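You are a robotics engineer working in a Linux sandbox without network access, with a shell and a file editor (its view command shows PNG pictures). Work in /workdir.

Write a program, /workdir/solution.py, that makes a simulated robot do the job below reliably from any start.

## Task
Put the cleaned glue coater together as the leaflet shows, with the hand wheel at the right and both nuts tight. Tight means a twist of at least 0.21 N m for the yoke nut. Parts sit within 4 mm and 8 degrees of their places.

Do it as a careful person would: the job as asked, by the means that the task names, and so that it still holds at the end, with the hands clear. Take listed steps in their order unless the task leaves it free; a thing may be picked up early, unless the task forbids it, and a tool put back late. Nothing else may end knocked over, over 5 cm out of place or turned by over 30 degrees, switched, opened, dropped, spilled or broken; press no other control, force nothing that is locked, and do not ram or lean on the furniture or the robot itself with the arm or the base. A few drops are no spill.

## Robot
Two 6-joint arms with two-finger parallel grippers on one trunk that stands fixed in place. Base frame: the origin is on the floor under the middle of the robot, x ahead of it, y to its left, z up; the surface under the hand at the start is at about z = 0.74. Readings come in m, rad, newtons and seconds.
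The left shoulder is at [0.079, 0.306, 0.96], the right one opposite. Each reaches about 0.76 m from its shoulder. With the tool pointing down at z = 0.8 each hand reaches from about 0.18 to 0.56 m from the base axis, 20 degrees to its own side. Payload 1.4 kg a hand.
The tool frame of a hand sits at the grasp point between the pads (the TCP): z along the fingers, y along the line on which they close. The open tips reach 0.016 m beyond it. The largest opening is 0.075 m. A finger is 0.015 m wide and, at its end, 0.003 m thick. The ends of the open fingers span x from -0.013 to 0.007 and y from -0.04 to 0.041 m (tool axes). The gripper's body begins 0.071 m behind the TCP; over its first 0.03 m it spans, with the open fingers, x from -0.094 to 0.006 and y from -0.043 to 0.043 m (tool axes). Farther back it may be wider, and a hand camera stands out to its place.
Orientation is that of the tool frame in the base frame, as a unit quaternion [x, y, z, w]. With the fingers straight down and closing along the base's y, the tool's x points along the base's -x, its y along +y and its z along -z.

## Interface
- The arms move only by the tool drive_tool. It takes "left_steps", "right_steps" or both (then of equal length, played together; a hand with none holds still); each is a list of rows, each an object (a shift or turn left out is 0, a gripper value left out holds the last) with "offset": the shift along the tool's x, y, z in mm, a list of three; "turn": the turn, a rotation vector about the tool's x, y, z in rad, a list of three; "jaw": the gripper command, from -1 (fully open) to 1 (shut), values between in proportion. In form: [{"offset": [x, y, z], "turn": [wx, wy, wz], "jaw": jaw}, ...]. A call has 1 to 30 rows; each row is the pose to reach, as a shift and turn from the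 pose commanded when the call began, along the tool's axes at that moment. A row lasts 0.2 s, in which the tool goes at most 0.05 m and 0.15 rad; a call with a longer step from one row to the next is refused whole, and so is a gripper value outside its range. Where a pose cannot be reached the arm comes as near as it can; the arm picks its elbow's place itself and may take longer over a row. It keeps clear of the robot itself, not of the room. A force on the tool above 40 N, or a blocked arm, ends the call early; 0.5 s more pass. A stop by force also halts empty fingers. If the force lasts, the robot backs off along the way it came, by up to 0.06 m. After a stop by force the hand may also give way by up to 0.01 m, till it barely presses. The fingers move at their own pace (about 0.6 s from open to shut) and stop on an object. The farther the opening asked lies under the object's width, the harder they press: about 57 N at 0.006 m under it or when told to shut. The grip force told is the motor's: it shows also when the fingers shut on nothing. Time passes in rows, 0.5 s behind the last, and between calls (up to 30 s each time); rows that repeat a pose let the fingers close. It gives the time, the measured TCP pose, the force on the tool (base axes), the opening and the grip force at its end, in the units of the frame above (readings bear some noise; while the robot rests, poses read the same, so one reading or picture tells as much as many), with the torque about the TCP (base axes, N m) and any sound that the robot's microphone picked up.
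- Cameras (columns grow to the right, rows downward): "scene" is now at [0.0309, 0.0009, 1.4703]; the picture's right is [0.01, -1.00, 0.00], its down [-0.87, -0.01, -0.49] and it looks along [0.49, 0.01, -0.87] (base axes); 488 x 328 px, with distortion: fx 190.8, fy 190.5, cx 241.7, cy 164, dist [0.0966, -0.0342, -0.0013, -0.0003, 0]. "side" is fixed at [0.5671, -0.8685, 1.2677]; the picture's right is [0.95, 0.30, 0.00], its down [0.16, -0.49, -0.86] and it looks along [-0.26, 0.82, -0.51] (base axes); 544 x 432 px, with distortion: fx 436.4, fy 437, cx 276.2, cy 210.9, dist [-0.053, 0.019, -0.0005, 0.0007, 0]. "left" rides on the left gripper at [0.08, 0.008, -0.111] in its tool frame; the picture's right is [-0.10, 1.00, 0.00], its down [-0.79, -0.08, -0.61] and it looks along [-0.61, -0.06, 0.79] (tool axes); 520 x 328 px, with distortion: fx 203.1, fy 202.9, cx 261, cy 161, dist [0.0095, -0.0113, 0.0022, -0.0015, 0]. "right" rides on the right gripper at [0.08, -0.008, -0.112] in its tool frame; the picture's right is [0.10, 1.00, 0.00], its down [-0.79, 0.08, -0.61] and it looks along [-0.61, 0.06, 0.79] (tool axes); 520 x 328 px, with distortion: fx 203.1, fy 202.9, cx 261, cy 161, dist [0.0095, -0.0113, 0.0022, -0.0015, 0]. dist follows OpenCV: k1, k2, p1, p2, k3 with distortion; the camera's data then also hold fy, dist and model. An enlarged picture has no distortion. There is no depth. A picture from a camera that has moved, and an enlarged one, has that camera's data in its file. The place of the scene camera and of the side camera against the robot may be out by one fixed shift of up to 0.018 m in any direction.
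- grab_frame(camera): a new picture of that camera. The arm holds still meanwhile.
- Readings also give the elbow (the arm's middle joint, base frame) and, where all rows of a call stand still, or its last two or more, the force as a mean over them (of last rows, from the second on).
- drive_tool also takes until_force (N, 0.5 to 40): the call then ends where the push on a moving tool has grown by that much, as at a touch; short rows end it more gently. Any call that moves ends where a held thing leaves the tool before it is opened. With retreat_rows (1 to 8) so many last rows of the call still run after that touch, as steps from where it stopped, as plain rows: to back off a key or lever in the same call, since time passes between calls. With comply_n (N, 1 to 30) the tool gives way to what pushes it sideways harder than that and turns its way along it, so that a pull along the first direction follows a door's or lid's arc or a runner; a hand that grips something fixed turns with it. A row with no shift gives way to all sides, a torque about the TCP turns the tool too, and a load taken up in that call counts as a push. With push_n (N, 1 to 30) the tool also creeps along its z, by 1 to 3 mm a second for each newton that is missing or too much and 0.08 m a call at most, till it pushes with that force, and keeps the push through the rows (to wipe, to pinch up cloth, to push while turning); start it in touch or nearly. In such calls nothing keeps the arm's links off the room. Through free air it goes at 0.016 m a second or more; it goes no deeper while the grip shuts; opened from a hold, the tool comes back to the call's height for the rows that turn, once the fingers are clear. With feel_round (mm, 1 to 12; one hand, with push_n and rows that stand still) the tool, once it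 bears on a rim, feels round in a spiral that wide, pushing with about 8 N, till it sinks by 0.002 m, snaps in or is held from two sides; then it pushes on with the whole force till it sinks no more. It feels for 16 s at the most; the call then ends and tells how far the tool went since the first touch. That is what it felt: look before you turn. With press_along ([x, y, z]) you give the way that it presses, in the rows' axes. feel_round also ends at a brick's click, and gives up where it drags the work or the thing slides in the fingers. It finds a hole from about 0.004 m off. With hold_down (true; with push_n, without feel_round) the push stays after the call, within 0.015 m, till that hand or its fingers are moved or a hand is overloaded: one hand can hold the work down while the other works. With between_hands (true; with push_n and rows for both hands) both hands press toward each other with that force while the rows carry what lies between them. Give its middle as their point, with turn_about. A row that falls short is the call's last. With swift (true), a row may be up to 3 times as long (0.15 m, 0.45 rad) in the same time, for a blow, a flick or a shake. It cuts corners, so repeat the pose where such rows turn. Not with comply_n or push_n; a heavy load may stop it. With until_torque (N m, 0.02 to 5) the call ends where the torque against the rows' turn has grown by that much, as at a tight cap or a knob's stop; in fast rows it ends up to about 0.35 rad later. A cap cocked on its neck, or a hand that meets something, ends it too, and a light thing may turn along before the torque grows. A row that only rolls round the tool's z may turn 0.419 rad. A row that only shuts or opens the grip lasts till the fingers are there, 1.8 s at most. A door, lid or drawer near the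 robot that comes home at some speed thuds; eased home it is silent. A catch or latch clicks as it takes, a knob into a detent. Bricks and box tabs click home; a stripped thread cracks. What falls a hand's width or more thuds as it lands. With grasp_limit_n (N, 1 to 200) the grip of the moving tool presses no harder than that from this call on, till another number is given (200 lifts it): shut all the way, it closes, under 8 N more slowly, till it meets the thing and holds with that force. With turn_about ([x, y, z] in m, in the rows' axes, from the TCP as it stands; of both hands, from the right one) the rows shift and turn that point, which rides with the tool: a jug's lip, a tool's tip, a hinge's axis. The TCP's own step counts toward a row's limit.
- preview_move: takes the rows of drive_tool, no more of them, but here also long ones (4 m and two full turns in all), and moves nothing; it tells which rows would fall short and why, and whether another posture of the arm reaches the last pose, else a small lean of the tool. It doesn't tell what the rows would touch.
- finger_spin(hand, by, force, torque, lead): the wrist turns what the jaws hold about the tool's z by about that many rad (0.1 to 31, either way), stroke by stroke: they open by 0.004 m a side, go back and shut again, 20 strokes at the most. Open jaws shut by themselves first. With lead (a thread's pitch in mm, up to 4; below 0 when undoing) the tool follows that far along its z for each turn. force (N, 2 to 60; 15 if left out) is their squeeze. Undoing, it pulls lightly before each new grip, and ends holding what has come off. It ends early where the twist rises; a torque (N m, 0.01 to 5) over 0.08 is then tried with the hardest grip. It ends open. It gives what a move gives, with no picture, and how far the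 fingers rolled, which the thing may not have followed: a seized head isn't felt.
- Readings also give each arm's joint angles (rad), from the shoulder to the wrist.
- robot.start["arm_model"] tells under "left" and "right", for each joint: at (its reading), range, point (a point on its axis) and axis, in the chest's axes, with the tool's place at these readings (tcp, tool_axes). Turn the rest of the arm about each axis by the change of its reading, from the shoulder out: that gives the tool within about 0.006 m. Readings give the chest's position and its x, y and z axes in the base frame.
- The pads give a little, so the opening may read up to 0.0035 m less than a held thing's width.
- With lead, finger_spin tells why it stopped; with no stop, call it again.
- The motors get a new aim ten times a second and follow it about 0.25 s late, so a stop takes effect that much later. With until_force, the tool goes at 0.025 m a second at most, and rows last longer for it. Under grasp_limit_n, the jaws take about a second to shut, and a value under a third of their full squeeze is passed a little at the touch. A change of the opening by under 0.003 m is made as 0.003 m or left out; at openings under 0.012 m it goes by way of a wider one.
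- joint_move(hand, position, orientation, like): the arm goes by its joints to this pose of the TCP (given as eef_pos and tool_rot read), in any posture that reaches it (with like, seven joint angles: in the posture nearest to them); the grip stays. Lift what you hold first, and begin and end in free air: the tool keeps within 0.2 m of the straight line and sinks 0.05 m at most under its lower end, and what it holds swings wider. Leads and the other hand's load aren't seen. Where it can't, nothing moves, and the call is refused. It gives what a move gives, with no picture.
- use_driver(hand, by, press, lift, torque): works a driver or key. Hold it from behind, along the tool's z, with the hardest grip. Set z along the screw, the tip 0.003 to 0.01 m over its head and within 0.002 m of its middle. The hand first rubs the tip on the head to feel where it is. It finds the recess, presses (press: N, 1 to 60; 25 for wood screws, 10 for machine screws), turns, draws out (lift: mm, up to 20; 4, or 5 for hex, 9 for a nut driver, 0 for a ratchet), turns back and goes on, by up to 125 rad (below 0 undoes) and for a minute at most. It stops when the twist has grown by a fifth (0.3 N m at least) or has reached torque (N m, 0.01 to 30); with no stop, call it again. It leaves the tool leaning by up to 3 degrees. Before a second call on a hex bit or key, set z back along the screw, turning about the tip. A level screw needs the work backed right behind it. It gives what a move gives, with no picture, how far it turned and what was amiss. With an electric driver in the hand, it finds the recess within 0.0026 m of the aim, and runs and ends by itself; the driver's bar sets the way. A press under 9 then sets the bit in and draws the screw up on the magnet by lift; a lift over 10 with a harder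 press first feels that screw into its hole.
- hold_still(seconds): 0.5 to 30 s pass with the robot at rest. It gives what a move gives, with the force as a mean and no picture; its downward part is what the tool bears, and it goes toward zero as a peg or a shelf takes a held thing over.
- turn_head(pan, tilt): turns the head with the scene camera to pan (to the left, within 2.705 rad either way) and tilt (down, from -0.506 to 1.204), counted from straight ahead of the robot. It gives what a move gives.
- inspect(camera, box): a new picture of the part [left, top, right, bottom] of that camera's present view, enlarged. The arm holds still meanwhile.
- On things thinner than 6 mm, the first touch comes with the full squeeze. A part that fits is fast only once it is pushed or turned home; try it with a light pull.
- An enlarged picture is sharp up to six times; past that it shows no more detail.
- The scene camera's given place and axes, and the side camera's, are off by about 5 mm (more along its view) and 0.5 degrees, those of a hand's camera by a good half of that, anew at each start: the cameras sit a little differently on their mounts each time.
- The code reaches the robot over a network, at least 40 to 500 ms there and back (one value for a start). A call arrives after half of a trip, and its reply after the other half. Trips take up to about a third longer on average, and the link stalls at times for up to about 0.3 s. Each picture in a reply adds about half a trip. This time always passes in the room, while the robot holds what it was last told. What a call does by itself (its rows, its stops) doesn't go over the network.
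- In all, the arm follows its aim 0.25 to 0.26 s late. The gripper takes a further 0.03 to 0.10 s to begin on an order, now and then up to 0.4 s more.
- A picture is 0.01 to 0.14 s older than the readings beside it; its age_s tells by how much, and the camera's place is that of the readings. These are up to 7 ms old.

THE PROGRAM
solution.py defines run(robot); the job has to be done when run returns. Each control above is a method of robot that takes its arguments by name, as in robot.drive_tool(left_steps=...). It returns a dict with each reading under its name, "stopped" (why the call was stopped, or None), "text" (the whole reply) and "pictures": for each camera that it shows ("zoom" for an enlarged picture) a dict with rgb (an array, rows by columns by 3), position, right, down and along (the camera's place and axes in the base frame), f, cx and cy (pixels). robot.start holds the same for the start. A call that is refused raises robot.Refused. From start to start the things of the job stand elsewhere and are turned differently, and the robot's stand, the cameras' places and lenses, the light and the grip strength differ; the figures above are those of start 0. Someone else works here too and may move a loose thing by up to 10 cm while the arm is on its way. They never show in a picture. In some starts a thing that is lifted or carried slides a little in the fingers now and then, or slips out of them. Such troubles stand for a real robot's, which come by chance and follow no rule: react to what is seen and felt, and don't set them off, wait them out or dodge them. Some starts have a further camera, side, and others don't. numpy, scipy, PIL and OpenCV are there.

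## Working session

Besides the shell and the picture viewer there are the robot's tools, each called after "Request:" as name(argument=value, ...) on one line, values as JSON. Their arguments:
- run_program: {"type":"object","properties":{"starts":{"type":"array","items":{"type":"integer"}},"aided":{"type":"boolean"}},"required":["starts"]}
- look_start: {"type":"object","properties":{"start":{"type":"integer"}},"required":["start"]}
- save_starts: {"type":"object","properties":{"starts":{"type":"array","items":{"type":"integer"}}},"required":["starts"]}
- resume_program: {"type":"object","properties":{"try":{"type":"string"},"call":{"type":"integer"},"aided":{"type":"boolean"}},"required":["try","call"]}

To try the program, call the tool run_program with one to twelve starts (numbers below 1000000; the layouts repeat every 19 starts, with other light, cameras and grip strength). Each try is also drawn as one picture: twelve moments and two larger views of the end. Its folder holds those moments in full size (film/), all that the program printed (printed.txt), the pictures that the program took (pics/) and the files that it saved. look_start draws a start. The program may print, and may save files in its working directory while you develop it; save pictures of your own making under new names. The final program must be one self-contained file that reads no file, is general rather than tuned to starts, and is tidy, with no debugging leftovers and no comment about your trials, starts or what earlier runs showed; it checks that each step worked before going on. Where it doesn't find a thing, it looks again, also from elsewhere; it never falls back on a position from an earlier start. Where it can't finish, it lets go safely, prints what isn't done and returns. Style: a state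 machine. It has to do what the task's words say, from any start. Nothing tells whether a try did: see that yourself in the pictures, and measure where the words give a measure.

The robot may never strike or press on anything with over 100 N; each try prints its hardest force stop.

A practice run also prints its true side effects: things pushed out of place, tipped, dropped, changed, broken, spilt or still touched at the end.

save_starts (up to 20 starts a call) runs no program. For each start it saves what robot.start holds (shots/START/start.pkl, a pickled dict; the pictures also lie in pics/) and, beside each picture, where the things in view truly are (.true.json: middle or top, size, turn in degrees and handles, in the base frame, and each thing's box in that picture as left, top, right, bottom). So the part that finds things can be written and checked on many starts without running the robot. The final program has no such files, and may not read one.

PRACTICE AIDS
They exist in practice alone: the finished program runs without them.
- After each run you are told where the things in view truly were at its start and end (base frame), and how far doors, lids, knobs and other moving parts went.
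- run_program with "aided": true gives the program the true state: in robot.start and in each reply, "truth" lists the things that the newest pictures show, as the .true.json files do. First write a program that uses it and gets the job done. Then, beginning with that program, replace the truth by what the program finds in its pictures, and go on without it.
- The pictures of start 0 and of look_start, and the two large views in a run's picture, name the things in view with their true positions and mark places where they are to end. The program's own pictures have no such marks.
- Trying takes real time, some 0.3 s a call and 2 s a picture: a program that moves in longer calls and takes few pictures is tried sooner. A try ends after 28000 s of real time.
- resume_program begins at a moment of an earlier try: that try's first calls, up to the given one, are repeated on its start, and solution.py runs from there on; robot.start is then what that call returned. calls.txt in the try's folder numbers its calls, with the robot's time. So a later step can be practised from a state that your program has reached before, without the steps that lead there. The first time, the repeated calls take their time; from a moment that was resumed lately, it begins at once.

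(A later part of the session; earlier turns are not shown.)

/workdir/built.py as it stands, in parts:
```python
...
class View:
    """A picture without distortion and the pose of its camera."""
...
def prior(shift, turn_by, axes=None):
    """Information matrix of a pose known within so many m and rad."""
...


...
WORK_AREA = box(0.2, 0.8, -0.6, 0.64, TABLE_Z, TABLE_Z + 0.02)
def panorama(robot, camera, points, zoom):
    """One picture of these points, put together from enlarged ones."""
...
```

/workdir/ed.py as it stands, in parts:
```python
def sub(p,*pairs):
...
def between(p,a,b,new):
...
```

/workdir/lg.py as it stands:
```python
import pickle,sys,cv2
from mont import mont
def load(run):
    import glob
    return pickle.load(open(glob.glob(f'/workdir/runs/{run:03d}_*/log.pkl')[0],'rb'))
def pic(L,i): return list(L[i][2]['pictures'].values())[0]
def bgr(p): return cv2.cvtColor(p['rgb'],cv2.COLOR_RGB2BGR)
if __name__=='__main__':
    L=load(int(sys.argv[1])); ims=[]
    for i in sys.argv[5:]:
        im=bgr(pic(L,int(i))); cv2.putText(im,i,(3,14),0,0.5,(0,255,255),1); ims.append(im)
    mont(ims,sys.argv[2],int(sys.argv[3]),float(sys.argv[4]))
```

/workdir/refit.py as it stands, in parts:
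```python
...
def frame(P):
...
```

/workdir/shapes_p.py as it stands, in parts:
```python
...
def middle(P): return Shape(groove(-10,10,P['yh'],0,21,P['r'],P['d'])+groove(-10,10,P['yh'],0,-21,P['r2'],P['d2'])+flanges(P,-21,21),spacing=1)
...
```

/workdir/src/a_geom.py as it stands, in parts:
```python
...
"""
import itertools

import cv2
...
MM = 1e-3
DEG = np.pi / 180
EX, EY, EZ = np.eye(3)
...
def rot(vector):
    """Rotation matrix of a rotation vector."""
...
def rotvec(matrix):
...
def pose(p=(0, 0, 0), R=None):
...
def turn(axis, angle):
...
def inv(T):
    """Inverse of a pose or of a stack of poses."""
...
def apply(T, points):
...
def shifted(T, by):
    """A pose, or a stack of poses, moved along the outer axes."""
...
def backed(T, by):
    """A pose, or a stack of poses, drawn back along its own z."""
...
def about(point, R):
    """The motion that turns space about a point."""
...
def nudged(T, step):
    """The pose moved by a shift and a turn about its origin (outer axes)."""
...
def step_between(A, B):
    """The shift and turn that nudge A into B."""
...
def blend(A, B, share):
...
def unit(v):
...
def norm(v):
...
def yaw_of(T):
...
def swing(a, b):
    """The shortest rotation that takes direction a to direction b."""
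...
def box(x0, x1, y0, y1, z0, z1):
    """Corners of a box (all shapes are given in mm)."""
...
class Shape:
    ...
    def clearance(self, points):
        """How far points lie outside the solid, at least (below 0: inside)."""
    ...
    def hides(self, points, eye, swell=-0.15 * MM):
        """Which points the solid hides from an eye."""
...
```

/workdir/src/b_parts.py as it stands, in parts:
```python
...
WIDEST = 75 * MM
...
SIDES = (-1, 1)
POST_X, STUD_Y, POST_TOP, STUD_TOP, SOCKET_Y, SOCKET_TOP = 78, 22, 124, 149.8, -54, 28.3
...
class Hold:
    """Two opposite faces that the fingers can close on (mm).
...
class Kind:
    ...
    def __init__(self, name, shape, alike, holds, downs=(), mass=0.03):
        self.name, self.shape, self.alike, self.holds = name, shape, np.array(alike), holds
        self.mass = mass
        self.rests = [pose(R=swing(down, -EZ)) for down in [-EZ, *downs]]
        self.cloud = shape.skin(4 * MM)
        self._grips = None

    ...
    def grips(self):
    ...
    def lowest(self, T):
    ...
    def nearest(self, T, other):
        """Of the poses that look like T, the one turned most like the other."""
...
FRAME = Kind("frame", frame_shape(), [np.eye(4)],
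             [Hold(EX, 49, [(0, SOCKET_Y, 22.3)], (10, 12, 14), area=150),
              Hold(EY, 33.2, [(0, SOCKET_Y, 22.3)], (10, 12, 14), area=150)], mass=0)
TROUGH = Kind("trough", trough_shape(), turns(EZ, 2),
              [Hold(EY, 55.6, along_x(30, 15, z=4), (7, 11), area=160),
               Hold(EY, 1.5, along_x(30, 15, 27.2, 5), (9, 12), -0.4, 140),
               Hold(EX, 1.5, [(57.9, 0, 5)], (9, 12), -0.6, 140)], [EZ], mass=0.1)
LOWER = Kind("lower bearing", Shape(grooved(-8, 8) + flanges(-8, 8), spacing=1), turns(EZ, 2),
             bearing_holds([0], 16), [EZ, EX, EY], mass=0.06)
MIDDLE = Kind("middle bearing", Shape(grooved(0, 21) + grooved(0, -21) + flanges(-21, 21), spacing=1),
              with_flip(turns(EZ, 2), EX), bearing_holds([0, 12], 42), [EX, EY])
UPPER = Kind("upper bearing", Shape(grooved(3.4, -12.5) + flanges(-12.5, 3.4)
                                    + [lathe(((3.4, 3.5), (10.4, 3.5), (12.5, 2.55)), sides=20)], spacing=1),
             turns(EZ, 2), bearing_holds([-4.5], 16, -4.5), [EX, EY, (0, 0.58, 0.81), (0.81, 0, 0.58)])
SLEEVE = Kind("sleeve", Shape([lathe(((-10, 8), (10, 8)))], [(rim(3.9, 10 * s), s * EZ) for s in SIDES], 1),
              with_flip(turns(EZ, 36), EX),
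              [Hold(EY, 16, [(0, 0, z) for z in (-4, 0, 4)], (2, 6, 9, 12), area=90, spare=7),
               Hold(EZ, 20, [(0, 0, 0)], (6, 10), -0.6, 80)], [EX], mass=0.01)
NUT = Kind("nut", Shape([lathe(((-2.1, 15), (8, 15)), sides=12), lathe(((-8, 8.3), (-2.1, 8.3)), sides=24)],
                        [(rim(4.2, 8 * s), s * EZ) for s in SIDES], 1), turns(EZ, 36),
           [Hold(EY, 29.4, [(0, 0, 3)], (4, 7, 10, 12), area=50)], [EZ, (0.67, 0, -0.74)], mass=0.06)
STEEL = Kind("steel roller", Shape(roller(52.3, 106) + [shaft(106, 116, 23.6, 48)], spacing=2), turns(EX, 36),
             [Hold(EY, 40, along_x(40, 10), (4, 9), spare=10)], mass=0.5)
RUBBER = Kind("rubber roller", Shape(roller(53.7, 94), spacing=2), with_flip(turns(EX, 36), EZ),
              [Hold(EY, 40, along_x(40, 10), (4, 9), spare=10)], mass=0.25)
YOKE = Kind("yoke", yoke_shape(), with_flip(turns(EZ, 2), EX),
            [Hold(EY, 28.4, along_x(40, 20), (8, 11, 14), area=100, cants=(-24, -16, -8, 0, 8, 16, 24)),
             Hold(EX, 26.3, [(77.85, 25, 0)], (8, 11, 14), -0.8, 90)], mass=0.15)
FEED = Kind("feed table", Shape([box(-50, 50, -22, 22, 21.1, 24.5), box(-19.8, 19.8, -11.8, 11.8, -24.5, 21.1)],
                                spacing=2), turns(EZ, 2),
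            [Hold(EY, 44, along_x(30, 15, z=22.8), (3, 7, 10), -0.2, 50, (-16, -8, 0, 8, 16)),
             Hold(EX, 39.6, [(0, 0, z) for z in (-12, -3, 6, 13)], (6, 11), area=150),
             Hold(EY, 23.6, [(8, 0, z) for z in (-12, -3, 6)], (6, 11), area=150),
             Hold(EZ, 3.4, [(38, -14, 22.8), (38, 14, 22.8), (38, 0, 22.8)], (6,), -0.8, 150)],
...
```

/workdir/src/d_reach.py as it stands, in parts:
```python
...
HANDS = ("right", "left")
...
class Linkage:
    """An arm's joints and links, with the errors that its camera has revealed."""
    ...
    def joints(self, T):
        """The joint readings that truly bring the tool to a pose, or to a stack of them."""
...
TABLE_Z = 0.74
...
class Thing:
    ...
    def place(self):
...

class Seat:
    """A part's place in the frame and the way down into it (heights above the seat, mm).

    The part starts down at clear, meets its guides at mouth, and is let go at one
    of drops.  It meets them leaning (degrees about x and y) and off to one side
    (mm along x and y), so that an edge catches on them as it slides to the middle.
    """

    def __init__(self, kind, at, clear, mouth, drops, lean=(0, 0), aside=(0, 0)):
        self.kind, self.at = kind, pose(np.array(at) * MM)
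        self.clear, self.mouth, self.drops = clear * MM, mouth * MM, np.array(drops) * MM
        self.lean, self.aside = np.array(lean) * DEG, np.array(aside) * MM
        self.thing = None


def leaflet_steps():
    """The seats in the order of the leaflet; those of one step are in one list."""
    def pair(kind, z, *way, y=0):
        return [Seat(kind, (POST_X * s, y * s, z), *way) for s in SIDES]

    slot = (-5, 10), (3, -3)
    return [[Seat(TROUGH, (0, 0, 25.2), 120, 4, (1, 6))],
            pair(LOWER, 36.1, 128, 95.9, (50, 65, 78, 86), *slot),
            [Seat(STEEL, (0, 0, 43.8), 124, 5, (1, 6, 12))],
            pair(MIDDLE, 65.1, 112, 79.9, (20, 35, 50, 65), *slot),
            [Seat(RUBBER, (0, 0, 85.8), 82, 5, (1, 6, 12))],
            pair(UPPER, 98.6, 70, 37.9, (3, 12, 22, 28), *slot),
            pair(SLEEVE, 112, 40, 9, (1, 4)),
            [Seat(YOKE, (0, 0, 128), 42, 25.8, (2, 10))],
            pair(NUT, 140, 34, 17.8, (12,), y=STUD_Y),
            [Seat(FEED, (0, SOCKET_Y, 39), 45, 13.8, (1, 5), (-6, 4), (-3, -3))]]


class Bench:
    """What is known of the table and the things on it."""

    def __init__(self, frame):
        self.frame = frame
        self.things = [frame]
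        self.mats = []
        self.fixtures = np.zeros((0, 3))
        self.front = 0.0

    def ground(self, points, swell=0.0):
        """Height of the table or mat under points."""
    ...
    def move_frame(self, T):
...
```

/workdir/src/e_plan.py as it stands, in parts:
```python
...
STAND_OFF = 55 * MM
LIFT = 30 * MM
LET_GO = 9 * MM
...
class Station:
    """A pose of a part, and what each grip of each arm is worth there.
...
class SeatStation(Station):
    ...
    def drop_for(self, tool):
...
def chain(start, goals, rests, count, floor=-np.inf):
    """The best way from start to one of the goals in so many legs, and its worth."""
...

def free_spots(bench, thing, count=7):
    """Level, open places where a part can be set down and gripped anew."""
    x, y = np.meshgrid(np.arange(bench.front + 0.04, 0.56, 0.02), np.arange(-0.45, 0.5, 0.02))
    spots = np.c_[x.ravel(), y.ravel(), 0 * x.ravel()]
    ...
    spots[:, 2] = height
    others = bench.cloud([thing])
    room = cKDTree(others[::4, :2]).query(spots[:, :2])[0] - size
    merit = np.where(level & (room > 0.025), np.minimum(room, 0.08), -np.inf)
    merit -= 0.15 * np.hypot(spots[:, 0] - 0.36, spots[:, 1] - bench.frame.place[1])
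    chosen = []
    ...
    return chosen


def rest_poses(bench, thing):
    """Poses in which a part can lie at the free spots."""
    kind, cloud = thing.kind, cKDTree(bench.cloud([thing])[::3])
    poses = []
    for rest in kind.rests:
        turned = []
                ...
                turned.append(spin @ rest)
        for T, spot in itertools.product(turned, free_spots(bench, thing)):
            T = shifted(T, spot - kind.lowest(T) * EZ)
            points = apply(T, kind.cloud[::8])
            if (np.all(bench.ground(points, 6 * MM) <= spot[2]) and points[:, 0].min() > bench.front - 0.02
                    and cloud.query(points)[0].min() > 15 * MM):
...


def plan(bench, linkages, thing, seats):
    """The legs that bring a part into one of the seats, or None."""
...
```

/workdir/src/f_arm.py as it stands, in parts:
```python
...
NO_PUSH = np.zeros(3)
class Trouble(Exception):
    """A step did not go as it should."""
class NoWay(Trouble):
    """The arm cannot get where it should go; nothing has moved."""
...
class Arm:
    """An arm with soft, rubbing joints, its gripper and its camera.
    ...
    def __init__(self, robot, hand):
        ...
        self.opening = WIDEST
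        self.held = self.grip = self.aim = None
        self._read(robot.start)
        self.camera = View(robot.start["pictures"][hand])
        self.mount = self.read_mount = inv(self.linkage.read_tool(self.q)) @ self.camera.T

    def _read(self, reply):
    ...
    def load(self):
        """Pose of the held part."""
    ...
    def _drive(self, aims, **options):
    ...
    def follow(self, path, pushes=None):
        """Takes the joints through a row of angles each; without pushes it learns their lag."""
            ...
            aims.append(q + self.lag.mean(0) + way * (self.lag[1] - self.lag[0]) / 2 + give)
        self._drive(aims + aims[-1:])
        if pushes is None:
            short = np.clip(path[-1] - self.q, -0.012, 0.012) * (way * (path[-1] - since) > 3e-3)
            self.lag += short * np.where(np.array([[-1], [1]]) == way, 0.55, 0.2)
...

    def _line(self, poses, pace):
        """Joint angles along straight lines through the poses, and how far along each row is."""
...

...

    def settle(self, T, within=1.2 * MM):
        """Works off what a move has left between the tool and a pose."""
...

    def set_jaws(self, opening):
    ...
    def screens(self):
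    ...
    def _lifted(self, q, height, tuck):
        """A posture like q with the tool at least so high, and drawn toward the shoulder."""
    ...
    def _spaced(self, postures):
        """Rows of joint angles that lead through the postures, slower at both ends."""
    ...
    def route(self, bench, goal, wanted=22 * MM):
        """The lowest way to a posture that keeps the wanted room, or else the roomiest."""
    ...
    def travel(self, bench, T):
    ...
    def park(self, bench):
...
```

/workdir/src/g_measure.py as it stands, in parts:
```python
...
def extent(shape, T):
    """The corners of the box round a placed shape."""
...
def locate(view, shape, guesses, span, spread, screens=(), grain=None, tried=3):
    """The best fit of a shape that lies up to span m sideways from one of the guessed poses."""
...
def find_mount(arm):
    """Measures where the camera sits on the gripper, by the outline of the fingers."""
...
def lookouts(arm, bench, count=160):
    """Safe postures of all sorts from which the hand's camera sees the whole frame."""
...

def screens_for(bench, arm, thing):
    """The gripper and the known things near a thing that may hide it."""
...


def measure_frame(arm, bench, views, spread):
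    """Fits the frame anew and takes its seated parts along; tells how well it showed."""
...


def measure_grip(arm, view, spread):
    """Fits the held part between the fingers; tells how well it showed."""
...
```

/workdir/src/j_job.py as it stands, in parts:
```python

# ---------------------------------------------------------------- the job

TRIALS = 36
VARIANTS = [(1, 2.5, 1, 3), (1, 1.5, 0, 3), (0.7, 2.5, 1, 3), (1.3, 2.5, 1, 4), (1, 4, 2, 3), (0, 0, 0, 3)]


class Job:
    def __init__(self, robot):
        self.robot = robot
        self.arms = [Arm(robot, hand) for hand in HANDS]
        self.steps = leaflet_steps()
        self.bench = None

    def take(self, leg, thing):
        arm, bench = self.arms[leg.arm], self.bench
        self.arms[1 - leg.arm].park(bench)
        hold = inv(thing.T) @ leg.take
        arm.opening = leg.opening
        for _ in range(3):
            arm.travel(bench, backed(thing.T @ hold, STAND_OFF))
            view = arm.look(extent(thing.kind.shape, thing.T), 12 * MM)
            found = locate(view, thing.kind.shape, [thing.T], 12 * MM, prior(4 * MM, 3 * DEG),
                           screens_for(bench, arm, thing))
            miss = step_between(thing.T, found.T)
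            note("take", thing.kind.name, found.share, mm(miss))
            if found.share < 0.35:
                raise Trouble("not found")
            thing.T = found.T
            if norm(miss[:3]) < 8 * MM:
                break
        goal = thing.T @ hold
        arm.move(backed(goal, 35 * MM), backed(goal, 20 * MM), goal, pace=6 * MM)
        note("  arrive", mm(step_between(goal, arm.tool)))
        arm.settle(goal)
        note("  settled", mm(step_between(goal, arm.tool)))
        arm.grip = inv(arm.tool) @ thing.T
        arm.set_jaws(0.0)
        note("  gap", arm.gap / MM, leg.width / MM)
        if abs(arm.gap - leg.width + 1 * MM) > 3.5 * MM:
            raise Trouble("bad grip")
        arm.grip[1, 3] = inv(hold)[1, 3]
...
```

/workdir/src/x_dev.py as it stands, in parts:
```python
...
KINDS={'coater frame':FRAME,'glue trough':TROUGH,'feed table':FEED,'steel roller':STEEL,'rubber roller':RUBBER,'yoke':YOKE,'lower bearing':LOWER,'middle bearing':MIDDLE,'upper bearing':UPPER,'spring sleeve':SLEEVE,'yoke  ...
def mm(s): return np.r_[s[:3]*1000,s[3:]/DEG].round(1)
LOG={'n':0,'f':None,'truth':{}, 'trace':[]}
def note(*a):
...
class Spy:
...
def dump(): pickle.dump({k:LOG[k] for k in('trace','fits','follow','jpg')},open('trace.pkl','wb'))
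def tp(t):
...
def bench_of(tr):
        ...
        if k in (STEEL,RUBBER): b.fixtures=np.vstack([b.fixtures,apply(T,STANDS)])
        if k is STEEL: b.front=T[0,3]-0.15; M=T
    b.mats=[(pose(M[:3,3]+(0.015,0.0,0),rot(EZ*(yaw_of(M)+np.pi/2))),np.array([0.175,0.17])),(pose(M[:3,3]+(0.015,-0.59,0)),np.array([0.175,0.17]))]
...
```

```bash
cd /workdir; cat > /tmp/e.py <<'E'
from ed import *
sub('b_parts.py',('''             [Hold(EX, 49, [(0, SOCKET_Y, 22.3)], (10, 12, 14), area=150),
              Hold(EY, 33.2, [(0, SOCKET_Y, 22.3)], (10, 12, 14), area=150)], mass=0)''',
'''             [Hold(EX, 49, [(0, SOCKET_Y, 22.3)], (10, 12, 14), area=150),
              Hold(EX, 12, [(POST_X * s, 23 * t, 40) for s in SIDES for t in SIDES], (4, 9), area=200)], mass=0)'''))
between('d_reach.py','class Seat:','class Bench:','''class Seat:
    """A part's place in the frame and the way down into it (heights above the seat, mm).

    The part starts down at clear, meets its guides at mouth, and is let go at one
    of drops.  It meets them leaning (degrees about x and y) and off to one side
    (mm along x and y), so that an edge catches on them as a shove (N) slides it
    to the middle.
    """

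    def __init__(self, kind, at, clear, mouth, drops, lean, aside, shove=2.5):
        self.kind, self.at = kind, pose(np.array(at) * MM)
        self.clear, self.mouth, self.drops = clear * MM, mouth * MM, np.array(drops) * MM
        self.lean, self.aside, self.shove = np.array(lean) * DEG, np.array(aside) * MM, shove
        self.thing = None


def leaflet_steps():
    """The seats in the order of the leaflet; those of one step are in one list."""
    def pair(kind, z, *way, y=0):
        return [Seat(kind, (POST_X * s, y * s, z), *way) for s in SIDES]

    slot, groove = ((-4.5, 9), (3, -3)), ((0, 2.5), (-3, 0))
    return [[Seat(TROUGH, (0, 0, 25.2), 120, 4.2, (0, 6), (-4, 2.5), (-3, -3), 2)],
            pair(LOWER, 36.1, 128, 95.9, (30, 50, 65, 78, 84), *slot),
            [Seat(STEEL, (0, 0, 43.8), 124, 5, (0, 6, 12), *groove)],
            pair(MIDDLE, 65.1, 112, 79.9, (8, 20, 35, 50, 65), *slot),
            [Seat(RUBBER, (0, 0, 85.8), 82, 5, (0, 6, 12), *groove)],
            pair(UPPER, 98.6, 70, 37.9, (3, 12, 22, 28), *slot),
            pair(SLEEVE, 112, 40, 9, (0, 3), (0, 12), (2.5, 0), 1.5),
            [Seat(YOKE, (0, 0, 128), 42, 25.8, (0, 6), (0, 0), (1.5, 1.5), 1)],
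            pair(NUT, 140, 34, 17.8, (12,), (-8, 8), (2, 2), 1.5, y=STUD_Y),
            [Seat(FEED, (0, SOCKET_Y, 39), 45, 13.8, (0, 4), (-6, 4), (-3, -3))]]


''')
sub('f_arm.py',
('''        self.held = self.grip = self.aim = None
''','''        self.held = self.grip = self.aim = None
        self.push = NO_PUSH
'''),
('''        self.aim = None
        try:
            self._read(getattr(''','''        self.aim, self.push = None, NO_PUSH
        try:
            self._read(getattr('''),
('''        self._drive(aims + aims[-1:])
        if pushes is None:
''','''        self.push = NO_PUSH if pushes is None else pushes[-1]
        self._drive(aims + aims[-1:])
        if pushes is None:
'''))
between('f_arm.py','    def _line(self','    def settle(','''    def _line(self, poses, pace, least):
        """Joint angles along straight lines through the poses, and how far along each row is."""
        way, along = [], []
        for k, (A, B) in enumerate(zip([self.tool, *poses], poses)):
            step = step_between(A, B)
            count = int(max(norm(step[:3]) / pace, 0.15 * norm(step[3:]) / pace, least[k])) + 1
            way += [nudged(A, step * (n + 1) / count) for n in range(count)]
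            along += [k + (n + 1) / count for n in range(count)]
        path = self.linkage.joints(np.array(way))
        if self.linkage.slack(path).min() < min(-0.035, self.linkage.slack(self.q) - 0.01):
            raise NoWay(f"the {self.hand} arm cannot reach where it should go")
        return path, along

    def move(self, *poses, pace=8 * MM):
        """Moves the tool through free air, along straight lines through the poses."""
        self.follow(self._line(poses, pace, [0] * len(poses))[0])

    def press(self, *stages, pace=3 * MM):
        """Moves the tool where it may touch; each stage is a pose and the push (N) to have there."""
        pushes = np.vstack([self.push] + [push for _, push in stages])
        path, along = self._line([T for T, _ in stages], pace, np.linalg.norm(np.diff(pushes, axis=0), axis=1))
        self.follow(path, np.transpose([np.interp(along, range(len(pushes)), p) for p in pushes.T]))

    def relax(self):
        """Stops pressing, and stays where it is."""
        self.press((self.tool, NO_PUSH))

''')
sub('e_plan.py',('''def free_spots(bench, thing, count=7):
    """Level, open places where a part can be set down and gripped anew."""''','''def free_spots(bench, thing, others, count=7):
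    """Level places, clear of the other points, where a part can be set down and gripped anew."""'''),
('''    others = bench.cloud([thing])
    room''','''    room'''),
('''def rest_poses(bench, thing):
    """Poses in which a part can lie at the free spots."""
    kind, cloud = thing.kind, cKDTree(bench.cloud([thing])[::3])
    poses = []''','''def rest_poses(bench, thing):
    """Poses in which a part can lie at the free spots."""
    others = np.vstack([bench.cloud([thing]), bench.reserved])
    kind, cloud, spots = thing.kind, cKDTree(others[::3]), free_spots(bench, thing, others)
    poses = []'''),
('itertools.product(turned, free_spots(bench, thing))','itertools.product(turned, spots)'))
sub('d_reach.py',('''        self.fixtures = np.zeros((0, 3))
''','''        self.fixtures = self.reserved = np.zeros((0, 3))
'''))
open('src/e_plan.py','a').write('''

def plan_aside(bench, linkages, thing):
    """The leg that takes a part to a free spot, or None."""
    cloud = bench.cloud([thing])
    rests = [Station(bench, linkages, thing.kind, T, cloud) for T in rest_poses(bench, thing)]
    return chain(Station(bench, linkages, thing.kind, thing.T, cloud), rests, [], 1)[0] if rests else None


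def swept(T, goal):
    """Points of the frame's base on its way to another place."""
    base = FRAME.cloud[FRAME.cloud[:, 2] < 6 * MM][::3]
    return np.vstack([apply(blend(T, goal, share), base) for share in np.linspace(0, 1, 9)])


def berth(bench):
    """The best place in both arms' reach to which the frame can slide without meeting a mat."""
    T = bench.frame.T
    corners = box(*np.c_[FRAME.shape.low, FRAME.shape.high].ravel())[::2]
    edge = np.linspace(corners[[0, 1, 3, 2]], corners[[1, 3, 2, 0]], 12).reshape(-1, 3)
    best, merit = T, -np.inf
    for shift in itertools.product(np.arange(0, -0.26, -0.01), np.arange(-0.1, 0.11, 0.01), [0]):
        goal = shifted(T, shift)
        way = apply(T, edge) + np.linspace(0.15, 1, 7)[:, None, None] * shift
        room = sum(np.all(bench.ground(way, swell) == TABLE_Z) for swell in (4 * MM, 12 * MM, 20 * MM))
        worth = 0.012 * room - abs(goal[0, 3] - 0.39) - 0.25 * abs(goal[1, 3] - 0.03) - 0.1 * abs(shift[1])
        if room and bench.inside(way[-1]).min() > 0.012 and worth > merit:
            best, merit = goal, worth
    return best


def plan_pull(bench, linkages, goal):
    """The leg that slides the frame to a place, or None."""
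    ends = [Station(bench, linkages, FRAME, T, bench.cloud([bench.frame])) for T in (bench.frame.T, goal)]
    way = unit(goal[:3, 3] - bench.frame.place)
    lever = (FRAME.grips.G[:, :3, 3] - (0, -18 * MM, 0)) @ goal[:3, :3].T
    ends[0].scores += 10 * lever @ way - 20 * np.abs(lever @ np.cross(EZ, way))
    legs = chain(ends[0], ends[1:], [], 1)[0]
    return legs and legs[0]
''')
sub('d_reach.py',('''        self.front = 0.0

''','''        self.front = np.array([1.0, 0.0, -0.2])

    def inside(self, points):
        """How far points lie behind the table's front edge."""
        return points[..., :2] @ self.front[:2] + self.front[2]

'''))
sub('e_plan.py',('np.arange(bench.front + 0.04, 0.56, 0.02)','np.arange(0.22, 0.58, 0.02)'),
('np.where(level & (room > 0.025),','np.where(level & (room > 0.025) & (bench.inside(spots) > 0.04),'),
('points[:, 0].min() > bench.front - 0.02','bench.inside(points).min() > -0.02'))
open('src/g_measure.py','a').write('''

def vantages(arm, bench, thing):
    """Safe tool poses from which the hand's camera sees a thing, the best first and then unlike ones."""
    axes = np.array([rot(EZ * bearing) @ rot(EY * (np.pi - tilt)) @ rot(EZ * roll)
                     for bearing in np.arange(-120, 121, 30) * DEG for tilt in np.arange(5, 70, 15) * DEG
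                     for roll in np.arange(-90, 91, 30) * DEG])
    tools = np.concatenate([backed(np.array([pose(thing.place, R) for R in axes]), d) for d in (0.08, 0.13, 0.2)])
    tools = tools[arm.linkage.slack(arm.linkage.joints(tools)) > 0.12]
    if len(tools):
        apart, above = bench.clearance(arm.linkage, tools, WIDEST, bench.cloud())
        tools = tools[np.minimum(apart, above) > 0.023]
    eyes = (tools @ arm.mount)[:, :3, 3]
    points = thing.cloud[::max(1, len(thing.cloud) // 40)]
    others = [(shape, inv(T)) for shape, T, _ in screens_near(bench, thing)]
    merit = -2 * np.linalg.norm(eyes - thing.place, axis=1)
    for k, eye in enumerate(eyes):
        hidden = [shape.hides(apply(back, points), apply(back, eye)) for shape, back in others]
        merit[k] -= np.any(hidden, axis=0).mean()
    ways = unit(eyes - thing.place)
    while np.isfinite(merit).any():
        best = merit.argmax()
        merit[ways @ ways[best] > np.cos(25 * DEG)] = -np.inf
        yield tools[best]
''')
between('g_measure.py','def screens_for(','def measure_frame','''def screens_near(bench, thing):
    """The known things near a thing, which may hide it."""
    near = [t for t in bench.things if t is not thing
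            and norm(t.place - thing.place) < t.kind.shape.radius + thing.kind.shape.radius + 0.05]
    return [(t.kind.shape, t.T, 0.8 * MM) for t in near]


def screens_for(bench, arm, thing):
    return arm.screens() + screens_near(bench, thing)


''')
open('src/i_fit.py','w').write('''

# ---------------------------------------------------------------- fitting a part

class Fitting:
    """A held part on its way into a seat.  Heights count from the seat; axes are the frame's."""

    def __init__(self, arm, bench, leg):
        self.arm, self.bench, self.seat = arm, bench, leg.goal.seat
        self.drop = leg.goal.drop_for(leg.leave)
        self.at = self.seat.home(inv(bench.frame.T) @ leg.leave @ arm.grip)
        self.foot = np.r_[self.at[:2, 3], self.seat.kind.lowest(self.at)]

    def over(self, height, shift=(0, 0), lean=(0, 0)):
        """The tool pose that holds the part so high, shifted and leaning."""
        leaning = about(self.foot, rot(np.r_[lean, 0])) @ self.at
        return self.bench.frame.T @ shifted(leaning, np.r_[shift, height]) @ inv(self.arm.grip)

    def push(self, x, y, z):
        return self.bench.frame.T[:3, :3] @ (x, y, z)

    @property
    def offset(self):
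        """Where the part's foot is, from its place in the seat."""
        return apply(inv(self.bench.frame.T) @ self.arm.load @ inv(self.at), self.foot) - self.foot

    def look(self, spread):
        """Measures the part in the fingers, and the frame."""
        arm, bench = self.arm, self.bench
        views = [arm.look(extent(self.seat.kind.shape, arm.load), 18 * MM)]
        measure_grip(arm, views[0], 1.5 * MM)
        views.append(arm.look(extent(FRAME.shape, bench.frame.T), 0))
        return measure_frame(arm, bench, views, spread)

    def approaches(self):
        """The shifts and leans in which the gripper has room at the mouth, the larger leans first."""
        arm, seat = self.arm, self.seat
        cloud, ways = self.bench.cloud([arm.held]), []
        for size, corner in itertools.product((1, 0.6, 0.25), np.array([(1, 1), (-1, -1), (1, -1), (-1, 1)])):
            aside, lean = seat.aside * corner, seat.lean * corner[::-1] * size
            tools = np.array([self.over(seat.mouth + h * MM, aside * s, lean) for h, s in ((6, 1), (0, 1), (-3, 0))])
            apart = self.bench.clearance(arm.linkage, tools, arm.gap, cloud)[0].min()
            slack = arm.linkage.slack(arm.linkage.joints(tools)).min()
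            if apart > 1.5 * MM and slack > 0.02 and not any(np.allclose(aside, w[0]) for w in ways):
                ways.append((aside, lean))
        return ways or [(seat.aside * s, (0, 0)) for s in SIDES]

    def catch(self, aside, lean):
        """Sets the part on its guides, slides it till an edge catches, and rights it."""
        arm, mouth = self.arm, self.seat.mouth
        x, y = -np.sign(aside) * self.seat.shove
        hover = self.over(mouth + 6 * MM, aside, lean)
        arm.move(self.over(mouth + 9 * MM), hover, pace=4 * MM)
        arm.settle(hover)
        a = self.offset
        arm.press((self.over(mouth - 3 * MM, aside, lean), NO_PUSH), pace=2 * MM)
        b = self.offset
        arm.press((self.over(mouth - 3 * MM, -aside / 3, lean), self.push(x, y, -1)), pace=1 * MM)
        c = self.offset
        arm.press((self.over(mouth - 4 * MM, -aside / 3), self.push(x / 2, y / 2, -2)),
                  (self.over(max(mouth - 14 * MM, min(self.drop - 4 * MM, mouth - 9 * MM))), NO_PUSH))
        note("  catch", aside / MM, np.array(lean) / DEG, *[(v - mouth * EZ) / MM for v in (a, b, c, self.offset)])

    def enter(self):
        """Brings the part from above into its guides."""
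        arm, seat = self.arm, self.seat
        arm.travel(self.bench, self.over(seat.clear))
        self.look(3 * MM)
        arm.move(self.over(seat.mouth + 10 * MM))
        if self.drop > seat.mouth:
            self.look(1 * MM)
            return arm.settle(self.over(self.drop))
        for attempt in range(10):
            if not self.look(1 * MM):
                raise Trouble("the frame does not show where it should")
            ways = self.approaches()
            self.catch(*ways[attempt % len(ways)])
            arm.relax()
            self.look(1.5 * MM)
            note("  depth", (self.offset - seat.mouth * EZ) / MM, mm(step_between(self.bench.frame.T @ self.at, arm.load))[3:])
            if seat.mouth - self.offset[2] > min(0.55 * seat.mouth, 6 * MM) or seat.kind is NUT:
                return
            arm.press((self.over(seat.mouth + 10 * MM, self.offset[:2]), NO_PUSH))
        raise Trouble(f"the {seat.kind.name} does not go in")

    def lower(self):
        """Takes the part down its guides to where it is let go."""
        if self.offset[2] > self.drop + 2 * MM:
            self.arm.press((self.over(self.drop - 1 * MM), NO_PUSH), pace=4 * MM)
            note("  down", self.drop / MM, self.offset / MM)
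            self.arm.relax()
''')
sub('d_reach.py',('''        self.thing = None

''','''        self.thing = None

    def home(self, T):
        """The part's pose in this seat that looks right and is turned most like T (frame's axes)."""
        at = self.kind.nearest(self.at, T)
        if self.kind.axis is not None:
            at[:3, :3] = swing(T[:3, :3] @ self.kind.axis, at[:3, :3] @ self.kind.axis) @ T[:3, :3]
        return at

'''))
sub('b_parts.py',('''        self.mass = mass
''','''        self.mass = mass
        self.axis = unit(rotvec(self.alike[1])).round() if len(alike) > 30 else None
'''))
open('src/j_job.py','w').write('''

# ---------------------------------------------------------------- the job

class State(enum.Enum):
    SURVEY, CALIBRATE, MAKE_ROOM, PULL, CHOOSE, TAKE, SET_DOWN, FIT, CHECK, SCREW, SEARCH, FINISH, END = range(13)


class Job:
    """The state machine.  Each state is a method that returns the next state."""

    def __init__(self, robot):
        self.robot = robot
        self.arms = [Arm(robot, hand) for hand in HANDS]
        self.linkages = [arm.linkage for arm in self.arms]
        self.steps = leaflet_steps()
        self.bench = self.thing = self.leg = self.berth = None
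        self.setbacks = self.pulls = 0

    def run(self, state=State.SURVEY):
        while state is not State.END:
            checkpoint(self, state)
            try:
                state = getattr(self, state.name.lower())()
            except Trouble as trouble:
                state = self.recover(trouble)

    @property
    def arm(self):
        return self.arms[self.leg.arm]

    def calibrate(self):
        for arm in self.arms:
            find_mount(arm)
            arm.opening = WIDEST
            calibrate(arm, self.bench)
            arm.park(self.bench)
        self.berth = berth(self.bench)
        return State.MAKE_ROOM

    def make_room(self):
        """Takes loose parts out of the way on which the frame slides into the arms' reach."""
        bench = self.bench
        if norm(self.berth[:3, 3] - bench.frame.place) > 20 * MM and self.pulls < 3:
            bench.reserved = swept(bench.frame.T, self.berth)
            way = cKDTree(bench.reserved[:, :2])
            blocking = [t for t in bench.things[1:] if way.query(t.cloud[:, :2])[0].min() < 18 * MM]
            if not blocking:
                return State.PULL
            for self.thing in blocking:
                legs = plan_aside(bench, self.linkages, self.thing)
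                if legs:
                    self.leg = legs[0]
                    return State.TAKE
        self.berth, bench.reserved = None, bench.reserved[:0]
        return State.CHOOSE

    def pull(self):
        """Slides the frame, which is too heavy to lift, toward the robot."""
        bench, self.thing = self.bench, self.bench.frame
        self.pulls += 1
        self.leg = plan_pull(bench, self.linkages, self.berth)
        note("PULL", bench.frame.place, self.berth[:3, 3], self.leg and (HANDS[self.leg.arm], self.leg.width, inv(bench.frame.T)[:3] @ self.leg.take[:, 3]))
        if not self.leg:
            self.pulls = 3
            return State.MAKE_ROOM
        arm = self.arm
        self.grasp()
        start, force = arm.tool, 6.0
        goal = shifted(start, (self.berth[:3, 3] - bench.frame.place) * (1, 1, 0))
        for _ in range(30):
            here = np.r_[arm.tool[:2, 3], start[2, 3]]
            left = goal[:3, 3] - here
            if norm(left) < 4 * MM or force > 27:
                break
            step = unit(left) * min(norm(left), 15 * MM)
            arm.press((pose(here + step, start[:3, :3]), force * unit(left) + 10 * EZ), pace=4 * MM)
            force += 150 * (here + step - arm.tool[:3, 3]) @ unit(left)
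            note("  pull", force, mm(step_between(goal, arm.tool)))
        arm.relax()
        arm.relax()
        T = arm.load
        bench.move_frame(pose(np.r_[T[:2, 3], TABLE_Z], rot(EZ * yaw_of(T))))
        self.let_go(self.leg.opening)
        self.find_frame(arm)
        return State.MAKE_ROOM

    def find_frame(self, arm):
        """Measures the frame anew after it may have moved."""
        bench = self.bench
        for _ in range(3):
            view = arm.look(extent(FRAME.shape, bench.frame.T), 15 * MM)
            guesses = [bench.frame.T @ turn(EZ, a * 3 * DEG) for a in range(-3, 4)]
            found = locate(view, FRAME.shape, guesses, 25 * MM, prior((0.02, 0.02, 0.004), (0.01, 0.01, 0.1)),
                           screens_for(bench, arm, bench.frame))
            note("find frame", found.share, mm(step_between(bench.frame.T, found.T)))
            if found.share > 0.45:
                return bench.move_frame(found.T)
            arm.follow(arm.route(bench, lookouts(arm, bench, _ + 1)[-1]))
        raise Trouble("the frame is not found")

    def choose(self):
        """Picks the leaflet's next part and the way to its seat."""
        seats = next((free for free in ([s for s in step if not s.thing] for step in self.steps) if free), None)
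        if not seats:
            return State.FINISH
        loose = [t for t in self.bench.things if t.kind is seats[0].kind and not t.seat]
        if self.thing in loose:
            loose = [self.thing]
        plans = [(plan(self.bench, self.linkages, thing, seats), thing) for thing in loose]
        if not plans:
            return State.SEARCH
        (legs, worth), self.thing = max(plans, key=lambda p: p[0][1])
        if not legs:
            raise Trouble(f"no way is found to bring the {self.thing.kind.name} to its place")
        self.leg = legs[0]
        note("PLAN", self.thing.kind.name, len(legs), HANDS[self.leg.arm], self.leg.width * 1000, worth, np.degrees(np.arccos(-self.leg.take[2, 2])), np.degrees(np.arccos(-self.leg.leave[2, 2])))
        return State.TAKE

    def grasp(self):
        """Looks at the thing from close by, and shuts the fingers on it."""
        arm, bench, thing, leg = self.arm, self.bench, self.thing, self.leg
        self.arms[1 - leg.arm].park(bench)
        hold = inv(thing.T) @ leg.take
        arm.opening = leg.opening
        for _ in range(3):
            arm.travel(bench, backed(thing.T @ hold, STAND_OFF))
            view = arm.look(extent(thing.kind.shape, thing.T), 12 * MM)
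            found = locate(view, thing.kind.shape, [thing.T], 12 * MM, prior(4 * MM, 3 * DEG),
                           screens_for(bench, arm, thing))
            miss = step_between(thing.T, found.T)
            note("take", thing.kind.name, found.share, mm(miss))
            if found.share < 0.35:
                raise Trouble(f"the {thing.kind.name} is not where it was")
            thing.T = found.T
            if norm(miss[:3]) < 8 * MM:
                break
        goal = thing.T @ hold
        arm.move(backed(goal, 35 * MM), backed(goal, 20 * MM), goal, pace=6 * MM)
        arm.settle(goal)
        note("  settled", mm(step_between(goal, arm.tool)))
        arm.grip = inv(arm.tool) @ thing.T
        arm.grip[1, 3] = inv(hold)[1, 3]
        arm.set_jaws(0.0)
        note("  gap", arm.gap / MM, leg.width / MM)
        arm.held = thing
        if abs(arm.gap - leg.width + 1 * MM) > 3.5 * MM:
            self.let_go(leg.opening)
            raise Trouble(f"the {thing.kind.name} does not sit right in the fingers")

    def let_go(self, opening):
        arm = self.arm
        if arm.held is not self.bench.frame:
            arm.held.T = arm.load
        arm.held = None
        arm.relax()
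        arm.set_jaws(opening)
        arm.move(backed(arm.tool, STAND_OFF))

    def take(self):
        self.grasp()
        arm = self.arm
        arm.move(shifted(arm.tool, LIFT * EZ))
        measure_grip(arm, arm.look(extent(self.thing.kind.shape, arm.load), 4 * MM), 2 * MM)
        return State.FIT if isinstance(self.leg.goal, SeatStation) else State.SET_DOWN

    def set_down(self):
        arm, leg = self.arm, self.leg
        goal = self.thing.kind.nearest(leg.goal.T, leg.leave @ arm.grip)
        arm.travel(self.bench, shifted(goal, LIFT * EZ) @ inv(arm.grip))
        arm.press((shifted(goal, -3 * MM * EZ) @ inv(arm.grip), NO_PUSH), pace=5 * MM)
        note("set down", mm(step_between(goal, arm.load)))
        self.let_go(leg.opening)
        self.thing.T = shifted(goal, (self.thing.place - goal[:3, 3]) * (1, 1, 0))
        return State.CHOOSE if self.berth is None else State.MAKE_ROOM

    def fit(self):
        fitting = Fitting(self.arm, self.bench, self.leg)
        fitting.enter()
        if self.thing.kind is NUT:
            return State.SCREW
        fitting.lower()
        self.let_go(self.leg.width + LET_GO)
        return State.CHECK

    def check(self):
        """Looks whether the part that was let go sits in its seat."""
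        arm, bench, thing, seat = self.arm, self.bench, self.thing, self.leg.goal.seat
        at = seat.home(inv(bench.frame.T) @ thing.T)
        heights = np.arange(0, seat.mouth + 5 * MM, 6 * MM)
        thing.T = bench.frame.T @ at
        elsewhere = vantages(arm, bench, thing)
        for _ in range(4):
            measure_frame(arm, bench, [arm.look(extent(FRAME.shape, bench.frame.T), 0)], 1.5 * MM)
            thing.T = bench.frame.T @ at
            guesses = [shifted(thing.T, h * EZ) for h in heights]
            view = arm.look(np.vstack([extent(thing.kind.shape, T) for T in guesses]), 6 * MM)
            found = locate(view, thing.kind.shape, guesses, 2 * MM, prior(2 * MM, 3 * DEG), screens_for(bench, arm, thing))
            miss = step_between(bench.frame.T @ seat.home(inv(bench.frame.T) @ found.T), found.T)
            note("CHECK", thing.kind.name, found.share, found.expected, mm(miss))
            if found.share > 0.4 and norm(miss[:3]) < 2.5 * MM and norm(miss[3:]) < 5 * DEG:
                break
            tool = next(elsewhere, None)
            if tool is not None:
                arm.travel(bench, tool)
        else:
            note("NOT SEATED")
        thing.seat, seat.thing = seat, thing
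        return State.CHOOSE
''')
sub('a_geom.py',('import itertools\n','import enum\nimport itertools\n'))
between('x_dev.py','    b.mats=',None,'''    R=pose(M[:3,3],rot(EZ*(yaw_of(M)+np.pi/2)))
    b.mats=[(R@pose((0.031,0.008,0)),np.array([0.168,0.16])),(R@pose((0.034,-0.595,0)),np.array([0.168,0.16]))]
    b.front=np.r_[R[:2,0],-R[:2,0]@R[:2,3]+0.187]
    y,z=np.meshgrid(np.arange(-0.21,0.21,0.008),np.arange(0.74,1.0,0.008))
    b.fixtures=np.vstack([b.fixtures,apply(R,np.c_[0.265+0*y.ravel(),y.ravel()-0.3,z.ravel()-R[2,3]])])
    return b
def survey(job):
    robot=job.robot
    for arm in job.arms:
        arm.follow(arm._spaced([arm.q,arm._lifted(arm.q,1.02,0),Arm.PARKED]))
    robot.turn_head(pan=0.03,tilt=1.0)
    cam=View(robot.grab_frame(camera='scene')['pictures']['scene']); tr=LOG['last']
    pano=panorama(robot,cam,WORK_AREA,5); pickle.dump((pano.rgb,pano.f,pano.centre,pano.T,tr),open('pano.pkl','wb'))
    job.bench=bench_of(tr)
    return State.CALIBRATE
def search(job):
    for a in job.arms: a.park(job.bench)
    job.robot.grab_frame(camera='scene'); b=job.bench
    for t in bench_of(LOG['last']).things[1:]:
        own=[o for o in b.things if o.kind is t.kind]
        if min(norm(o.place-t.place) for o in own)>0.015 and job.thing.kind is t.kind:
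            job.thing.T=t.T; note('REFOUND',t.kind.name,t.place)
    return State.CHOOSE if job.berth is None else State.MAKE_ROOM
def recover(job,trouble):
    note('TROUBLE',trouble); job.setbacks+=1
    if job.setbacks>2 or any(a.held for a in job.arms) or 'no way' in str(trouble): return State.END
    return State.SEARCH
Job.survey=survey; Job.search=search; Job.recover=recover; Job.finish=Job.screw=lambda job: State.END
def truth_note(job):
    job.robot.grab_frame(camera='side' if 'side' in job.robot.start['pictures'] else 'scene'); fr=[t for t in LOG['last'] if t['name']=='coater frame']
    F=tp(fr[0])[1] if fr else job.bench.frame.T
    for t in LOG['last']:
        if job.thing and KINDS.get(t['name']) is job.thing.kind:
            p=apply(inv(F),np.array(t['centre']))
            if t['name']=='coater frame': note('   TRUE',F[:3,3],t['yaw'],t['tilt'],'believed',job.bench.frame.place,yaw_of(job.bench.frame.T)/DEG)
            elif abs(p[0])<0.13 and abs(p[1])<0.1: note('   TRUE',t['name'],(p*1000).round(0),(t['yaw']-yaw_of(F)/DEG+180)%360-180,t['tilt'])
class Pk(pickle.Pickler):
    def persistent_id(s,o):
        if isinstance(o,Kind): return [n for n,k in KINDS.items() if k is o][0]
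        if isinstance(o,Spy): return 'robot'
        if isinstance(o,View): return None
    def reducer_override(s,o):
        if type(o).__module__==Job.__module__ and not isinstance(o,(type,Kind,enum.Enum)) and hasattr(o,'__dict__') and not callable(o):
            d={k:v for k,v in o.__dict__.items() if k not in('scores','checked','grips','cloud','_tones','rgb')}
            return (__import__('types').SimpleNamespace,(),{**d,'_cls':type(o).__name__})
        return NotImplemented
def revive(o,seen):
    if id(o) in seen: return seen[id(o)]
    if type(o).__name__=='SimpleNamespace':
        n=seen[id(o)]=object.__new__(globals()[o._cls])
        for k,v in o.__dict__.items():
            if k!='_cls': setattr(n,k,revive(v,seen))
        return n
    if isinstance(o,list):
        n=seen[id(o)]=[]; n+=[revive(v,seen) for v in o]; return n
    return o
def thaw(path,robot):
    class Un(pickle.Unpickler):
        def persistent_load(s,p): return robot if p=='robot' else KINDS[p]
    job,state,n=Un(open(path,'rb')).load()
    return revive(job,{}),State[state],n
def checkpoint(job,state):
    if LOG.get('state') in(State.CHECK,State.PULL) and 'last' in LOG: truth_note(job)
    LOG['state']=state; note('STATE',state.name)
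    Pk(open(f'ck_{LOG["n"]}.pkl','wb')).dump((job,state.name,LOG['n']))
RESUME=None
def run(robot):
    LOG['f']=open('notes.txt','w'); robot=Spy(robot)
    try:
        if RESUME:
            job,state,LOG['n']=thaw(RESUME,robot)
        else: job,state=Job(robot),State.SURVEY
        job.run(state)
    except Exception: note(traceback.format_exc()); print('crash')
    dump()
''')
sub('x_dev.py',('b.front=T[0,3]-0.15; M=T','M=T'))
E
python3 /tmp/e.py && cat > layouts.py <<'E'
from dev import *
import time
for s in map(int,sys.argv[1:]):
    tr=json.load(open(glob.glob(f'shots/{s}/pics/*scene.true.json')[0])); tr=tr['things'] if isinstance(tr,dict) else tr
    b=bench_of(tr); L=[Linkage(h) for h in HANDS]; t0=time.time(); g=berth(b); leg=plan_pull(b,L,g)
    print(s,b.frame.place,round(yaw_of(b.frame.T)/DEG),g[:3,3],b.front,leg and (HANDS[leg.arm],leg.width,(inv(b.frame.T)@leg.take)[:3,3],round(np.degrees(np.arccos(-leg.take[2,2])))),round(time.time()-t0,1))
E
OMP_NUM_THREADS=1 python3 layouts.py $(seq 0 18)
```

```text
0 [ 0.508 -0.006  0.74 ] -97 [0.388 0.054 0.74 ] [ 1.     0.    -0.241] ('right', np.float64(0.049), array([ 0.   , -0.057,  0.034]), 5) 0.8
1 [0.503 0.103 0.74 ] -90 [0.393 0.103 0.74 ] [ 1.     0.    -0.239] ('left', np.float64(0.049), array([ 0.   , -0.058,  0.034]), 10) 0.2
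2 [0.523 0.024 0.74 ] -94 [0.393 0.024 0.74 ] [ 1.     0.    -0.239] ('left', np.float64(0.049), array([ 0.   , -0.058,  0.034]), 10) 0.2
3 [0.519 0.068 0.74 ] 80 [0.389 0.068 0.74 ] [ 1.    -0.017 -0.286] ('left', np.float64(0.049), array([ 0.   , -0.046,  0.034]), 30) 0.2
4 [0.462 0.104 0.74 ] 121 [0.392 0.104 0.74 ] [ 1.     0.    -0.239] ('left', np.float64(0.049), array([-0.   , -0.05 ,  0.034]), 10) 0.2
5 [0.525 0.058 0.74 ] -103 [0.405 0.058 0.74 ] [ 1.     0.    -0.289] ('left', np.float64(0.049), array([-0.   , -0.058,  0.034]), 10) 0.2
6 [0.54  0.023 0.74 ] 14 [0.44  0.023 0.74 ] [ 0.995  0.105 -0.318] ('right', np.float64(0.012), array([-0.078, -0.024,  0.044]), 40) 0.2
7 [0.492 0.117 0.74 ] -80 [0.392 0.117 0.74 ] [ 1.     0.    -0.239] ('left', np.float64(0.049), array([ 0.   , -0.054,  0.034]), 5) 0.2
8 [ 0.55  -0.021  0.74 ] 150 [0.46  0.029 0.74 ] [ 1.     0.    -0.339] ('right', np.float64(0.012), array([0.078, 0.027, 0.041]), 55) 0.2
9 [0.484 0.017 0.74 ] -95 [0.394 0.027 0.74 ] [ 1.     0.    -0.239] ('right', np.float64(0.049), array([-0.   , -0.058,  0.034]), 10) 0.2
10 [0.526 0.062 0.74 ] -83 [0.406 0.072 0.74 ] [ 0.999  0.035 -0.304] ('left', np.float64(0.049), array([-0.   , -0.058,  0.034]), 10) 0.2
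11 [0.499 0.131 0.74 ] -1 [0.389 0.061 0.74 ] [ 1.     0.    -0.243] ('left', np.float64(0.049), array([ 0.   , -0.05 ,  0.034]), 10) 0.2
12 [0.573 0.015 0.74 ] -90 [0.413 0.045 0.74 ] [ 0.999  0.052 -0.309] ('left', np.float64(0.049), array([ 0.   , -0.061,  0.034]), 25) 0.2
13 [ 0.569 -0.01   0.74 ] -173 [0.489 0.03  0.74 ] [ 0.996  0.087 -0.369] ('right', np.float64(0.012), array([0.078, 0.027, 0.041]), 55) 0.2
14 [0.546 0.066 0.74 ] -16 [0.416 0.056 0.74 ] [ 1.    -0.017 -0.285] ('right', np.float64(0.012), array([-0.078, -0.031,  0.044]), 55) 0.1
15 [0.543 0.037 0.74 ] 156 [0.413 0.037 0.74 ] [ 1.    -0.017 -0.284] ('right', np.float64(0.012), array([0.078, 0.027, 0.041]), 55) 0.2
16 [ 0.572 -0.001  0.74 ] -149 [0.482 0.019 0.74 ] [ 1.     0.    -0.339] ('left', np.float64(0.012), array([ 0.078, -0.032,  0.043]), 60) 0.2
17 [ 0.578 -0.02   0.74 ] 161 [ 0.438 -0.01   0.74 ] [ 0.996 -0.087 -0.317] ('right', np.float64(0.012), array([0.078, 0.027, 0.041]), 55) 0.2
18 [0.574 0.044 0.74 ] -99 [0.404 0.074 0.74 ] [ 1.     0.    -0.289] ('left', np.float64(0.049), array([ 0.   , -0.06 ,  0.035]), 20) 0.2
```

```bash
cd /workdir; python3 dev.py
```

```text
(no output)
```

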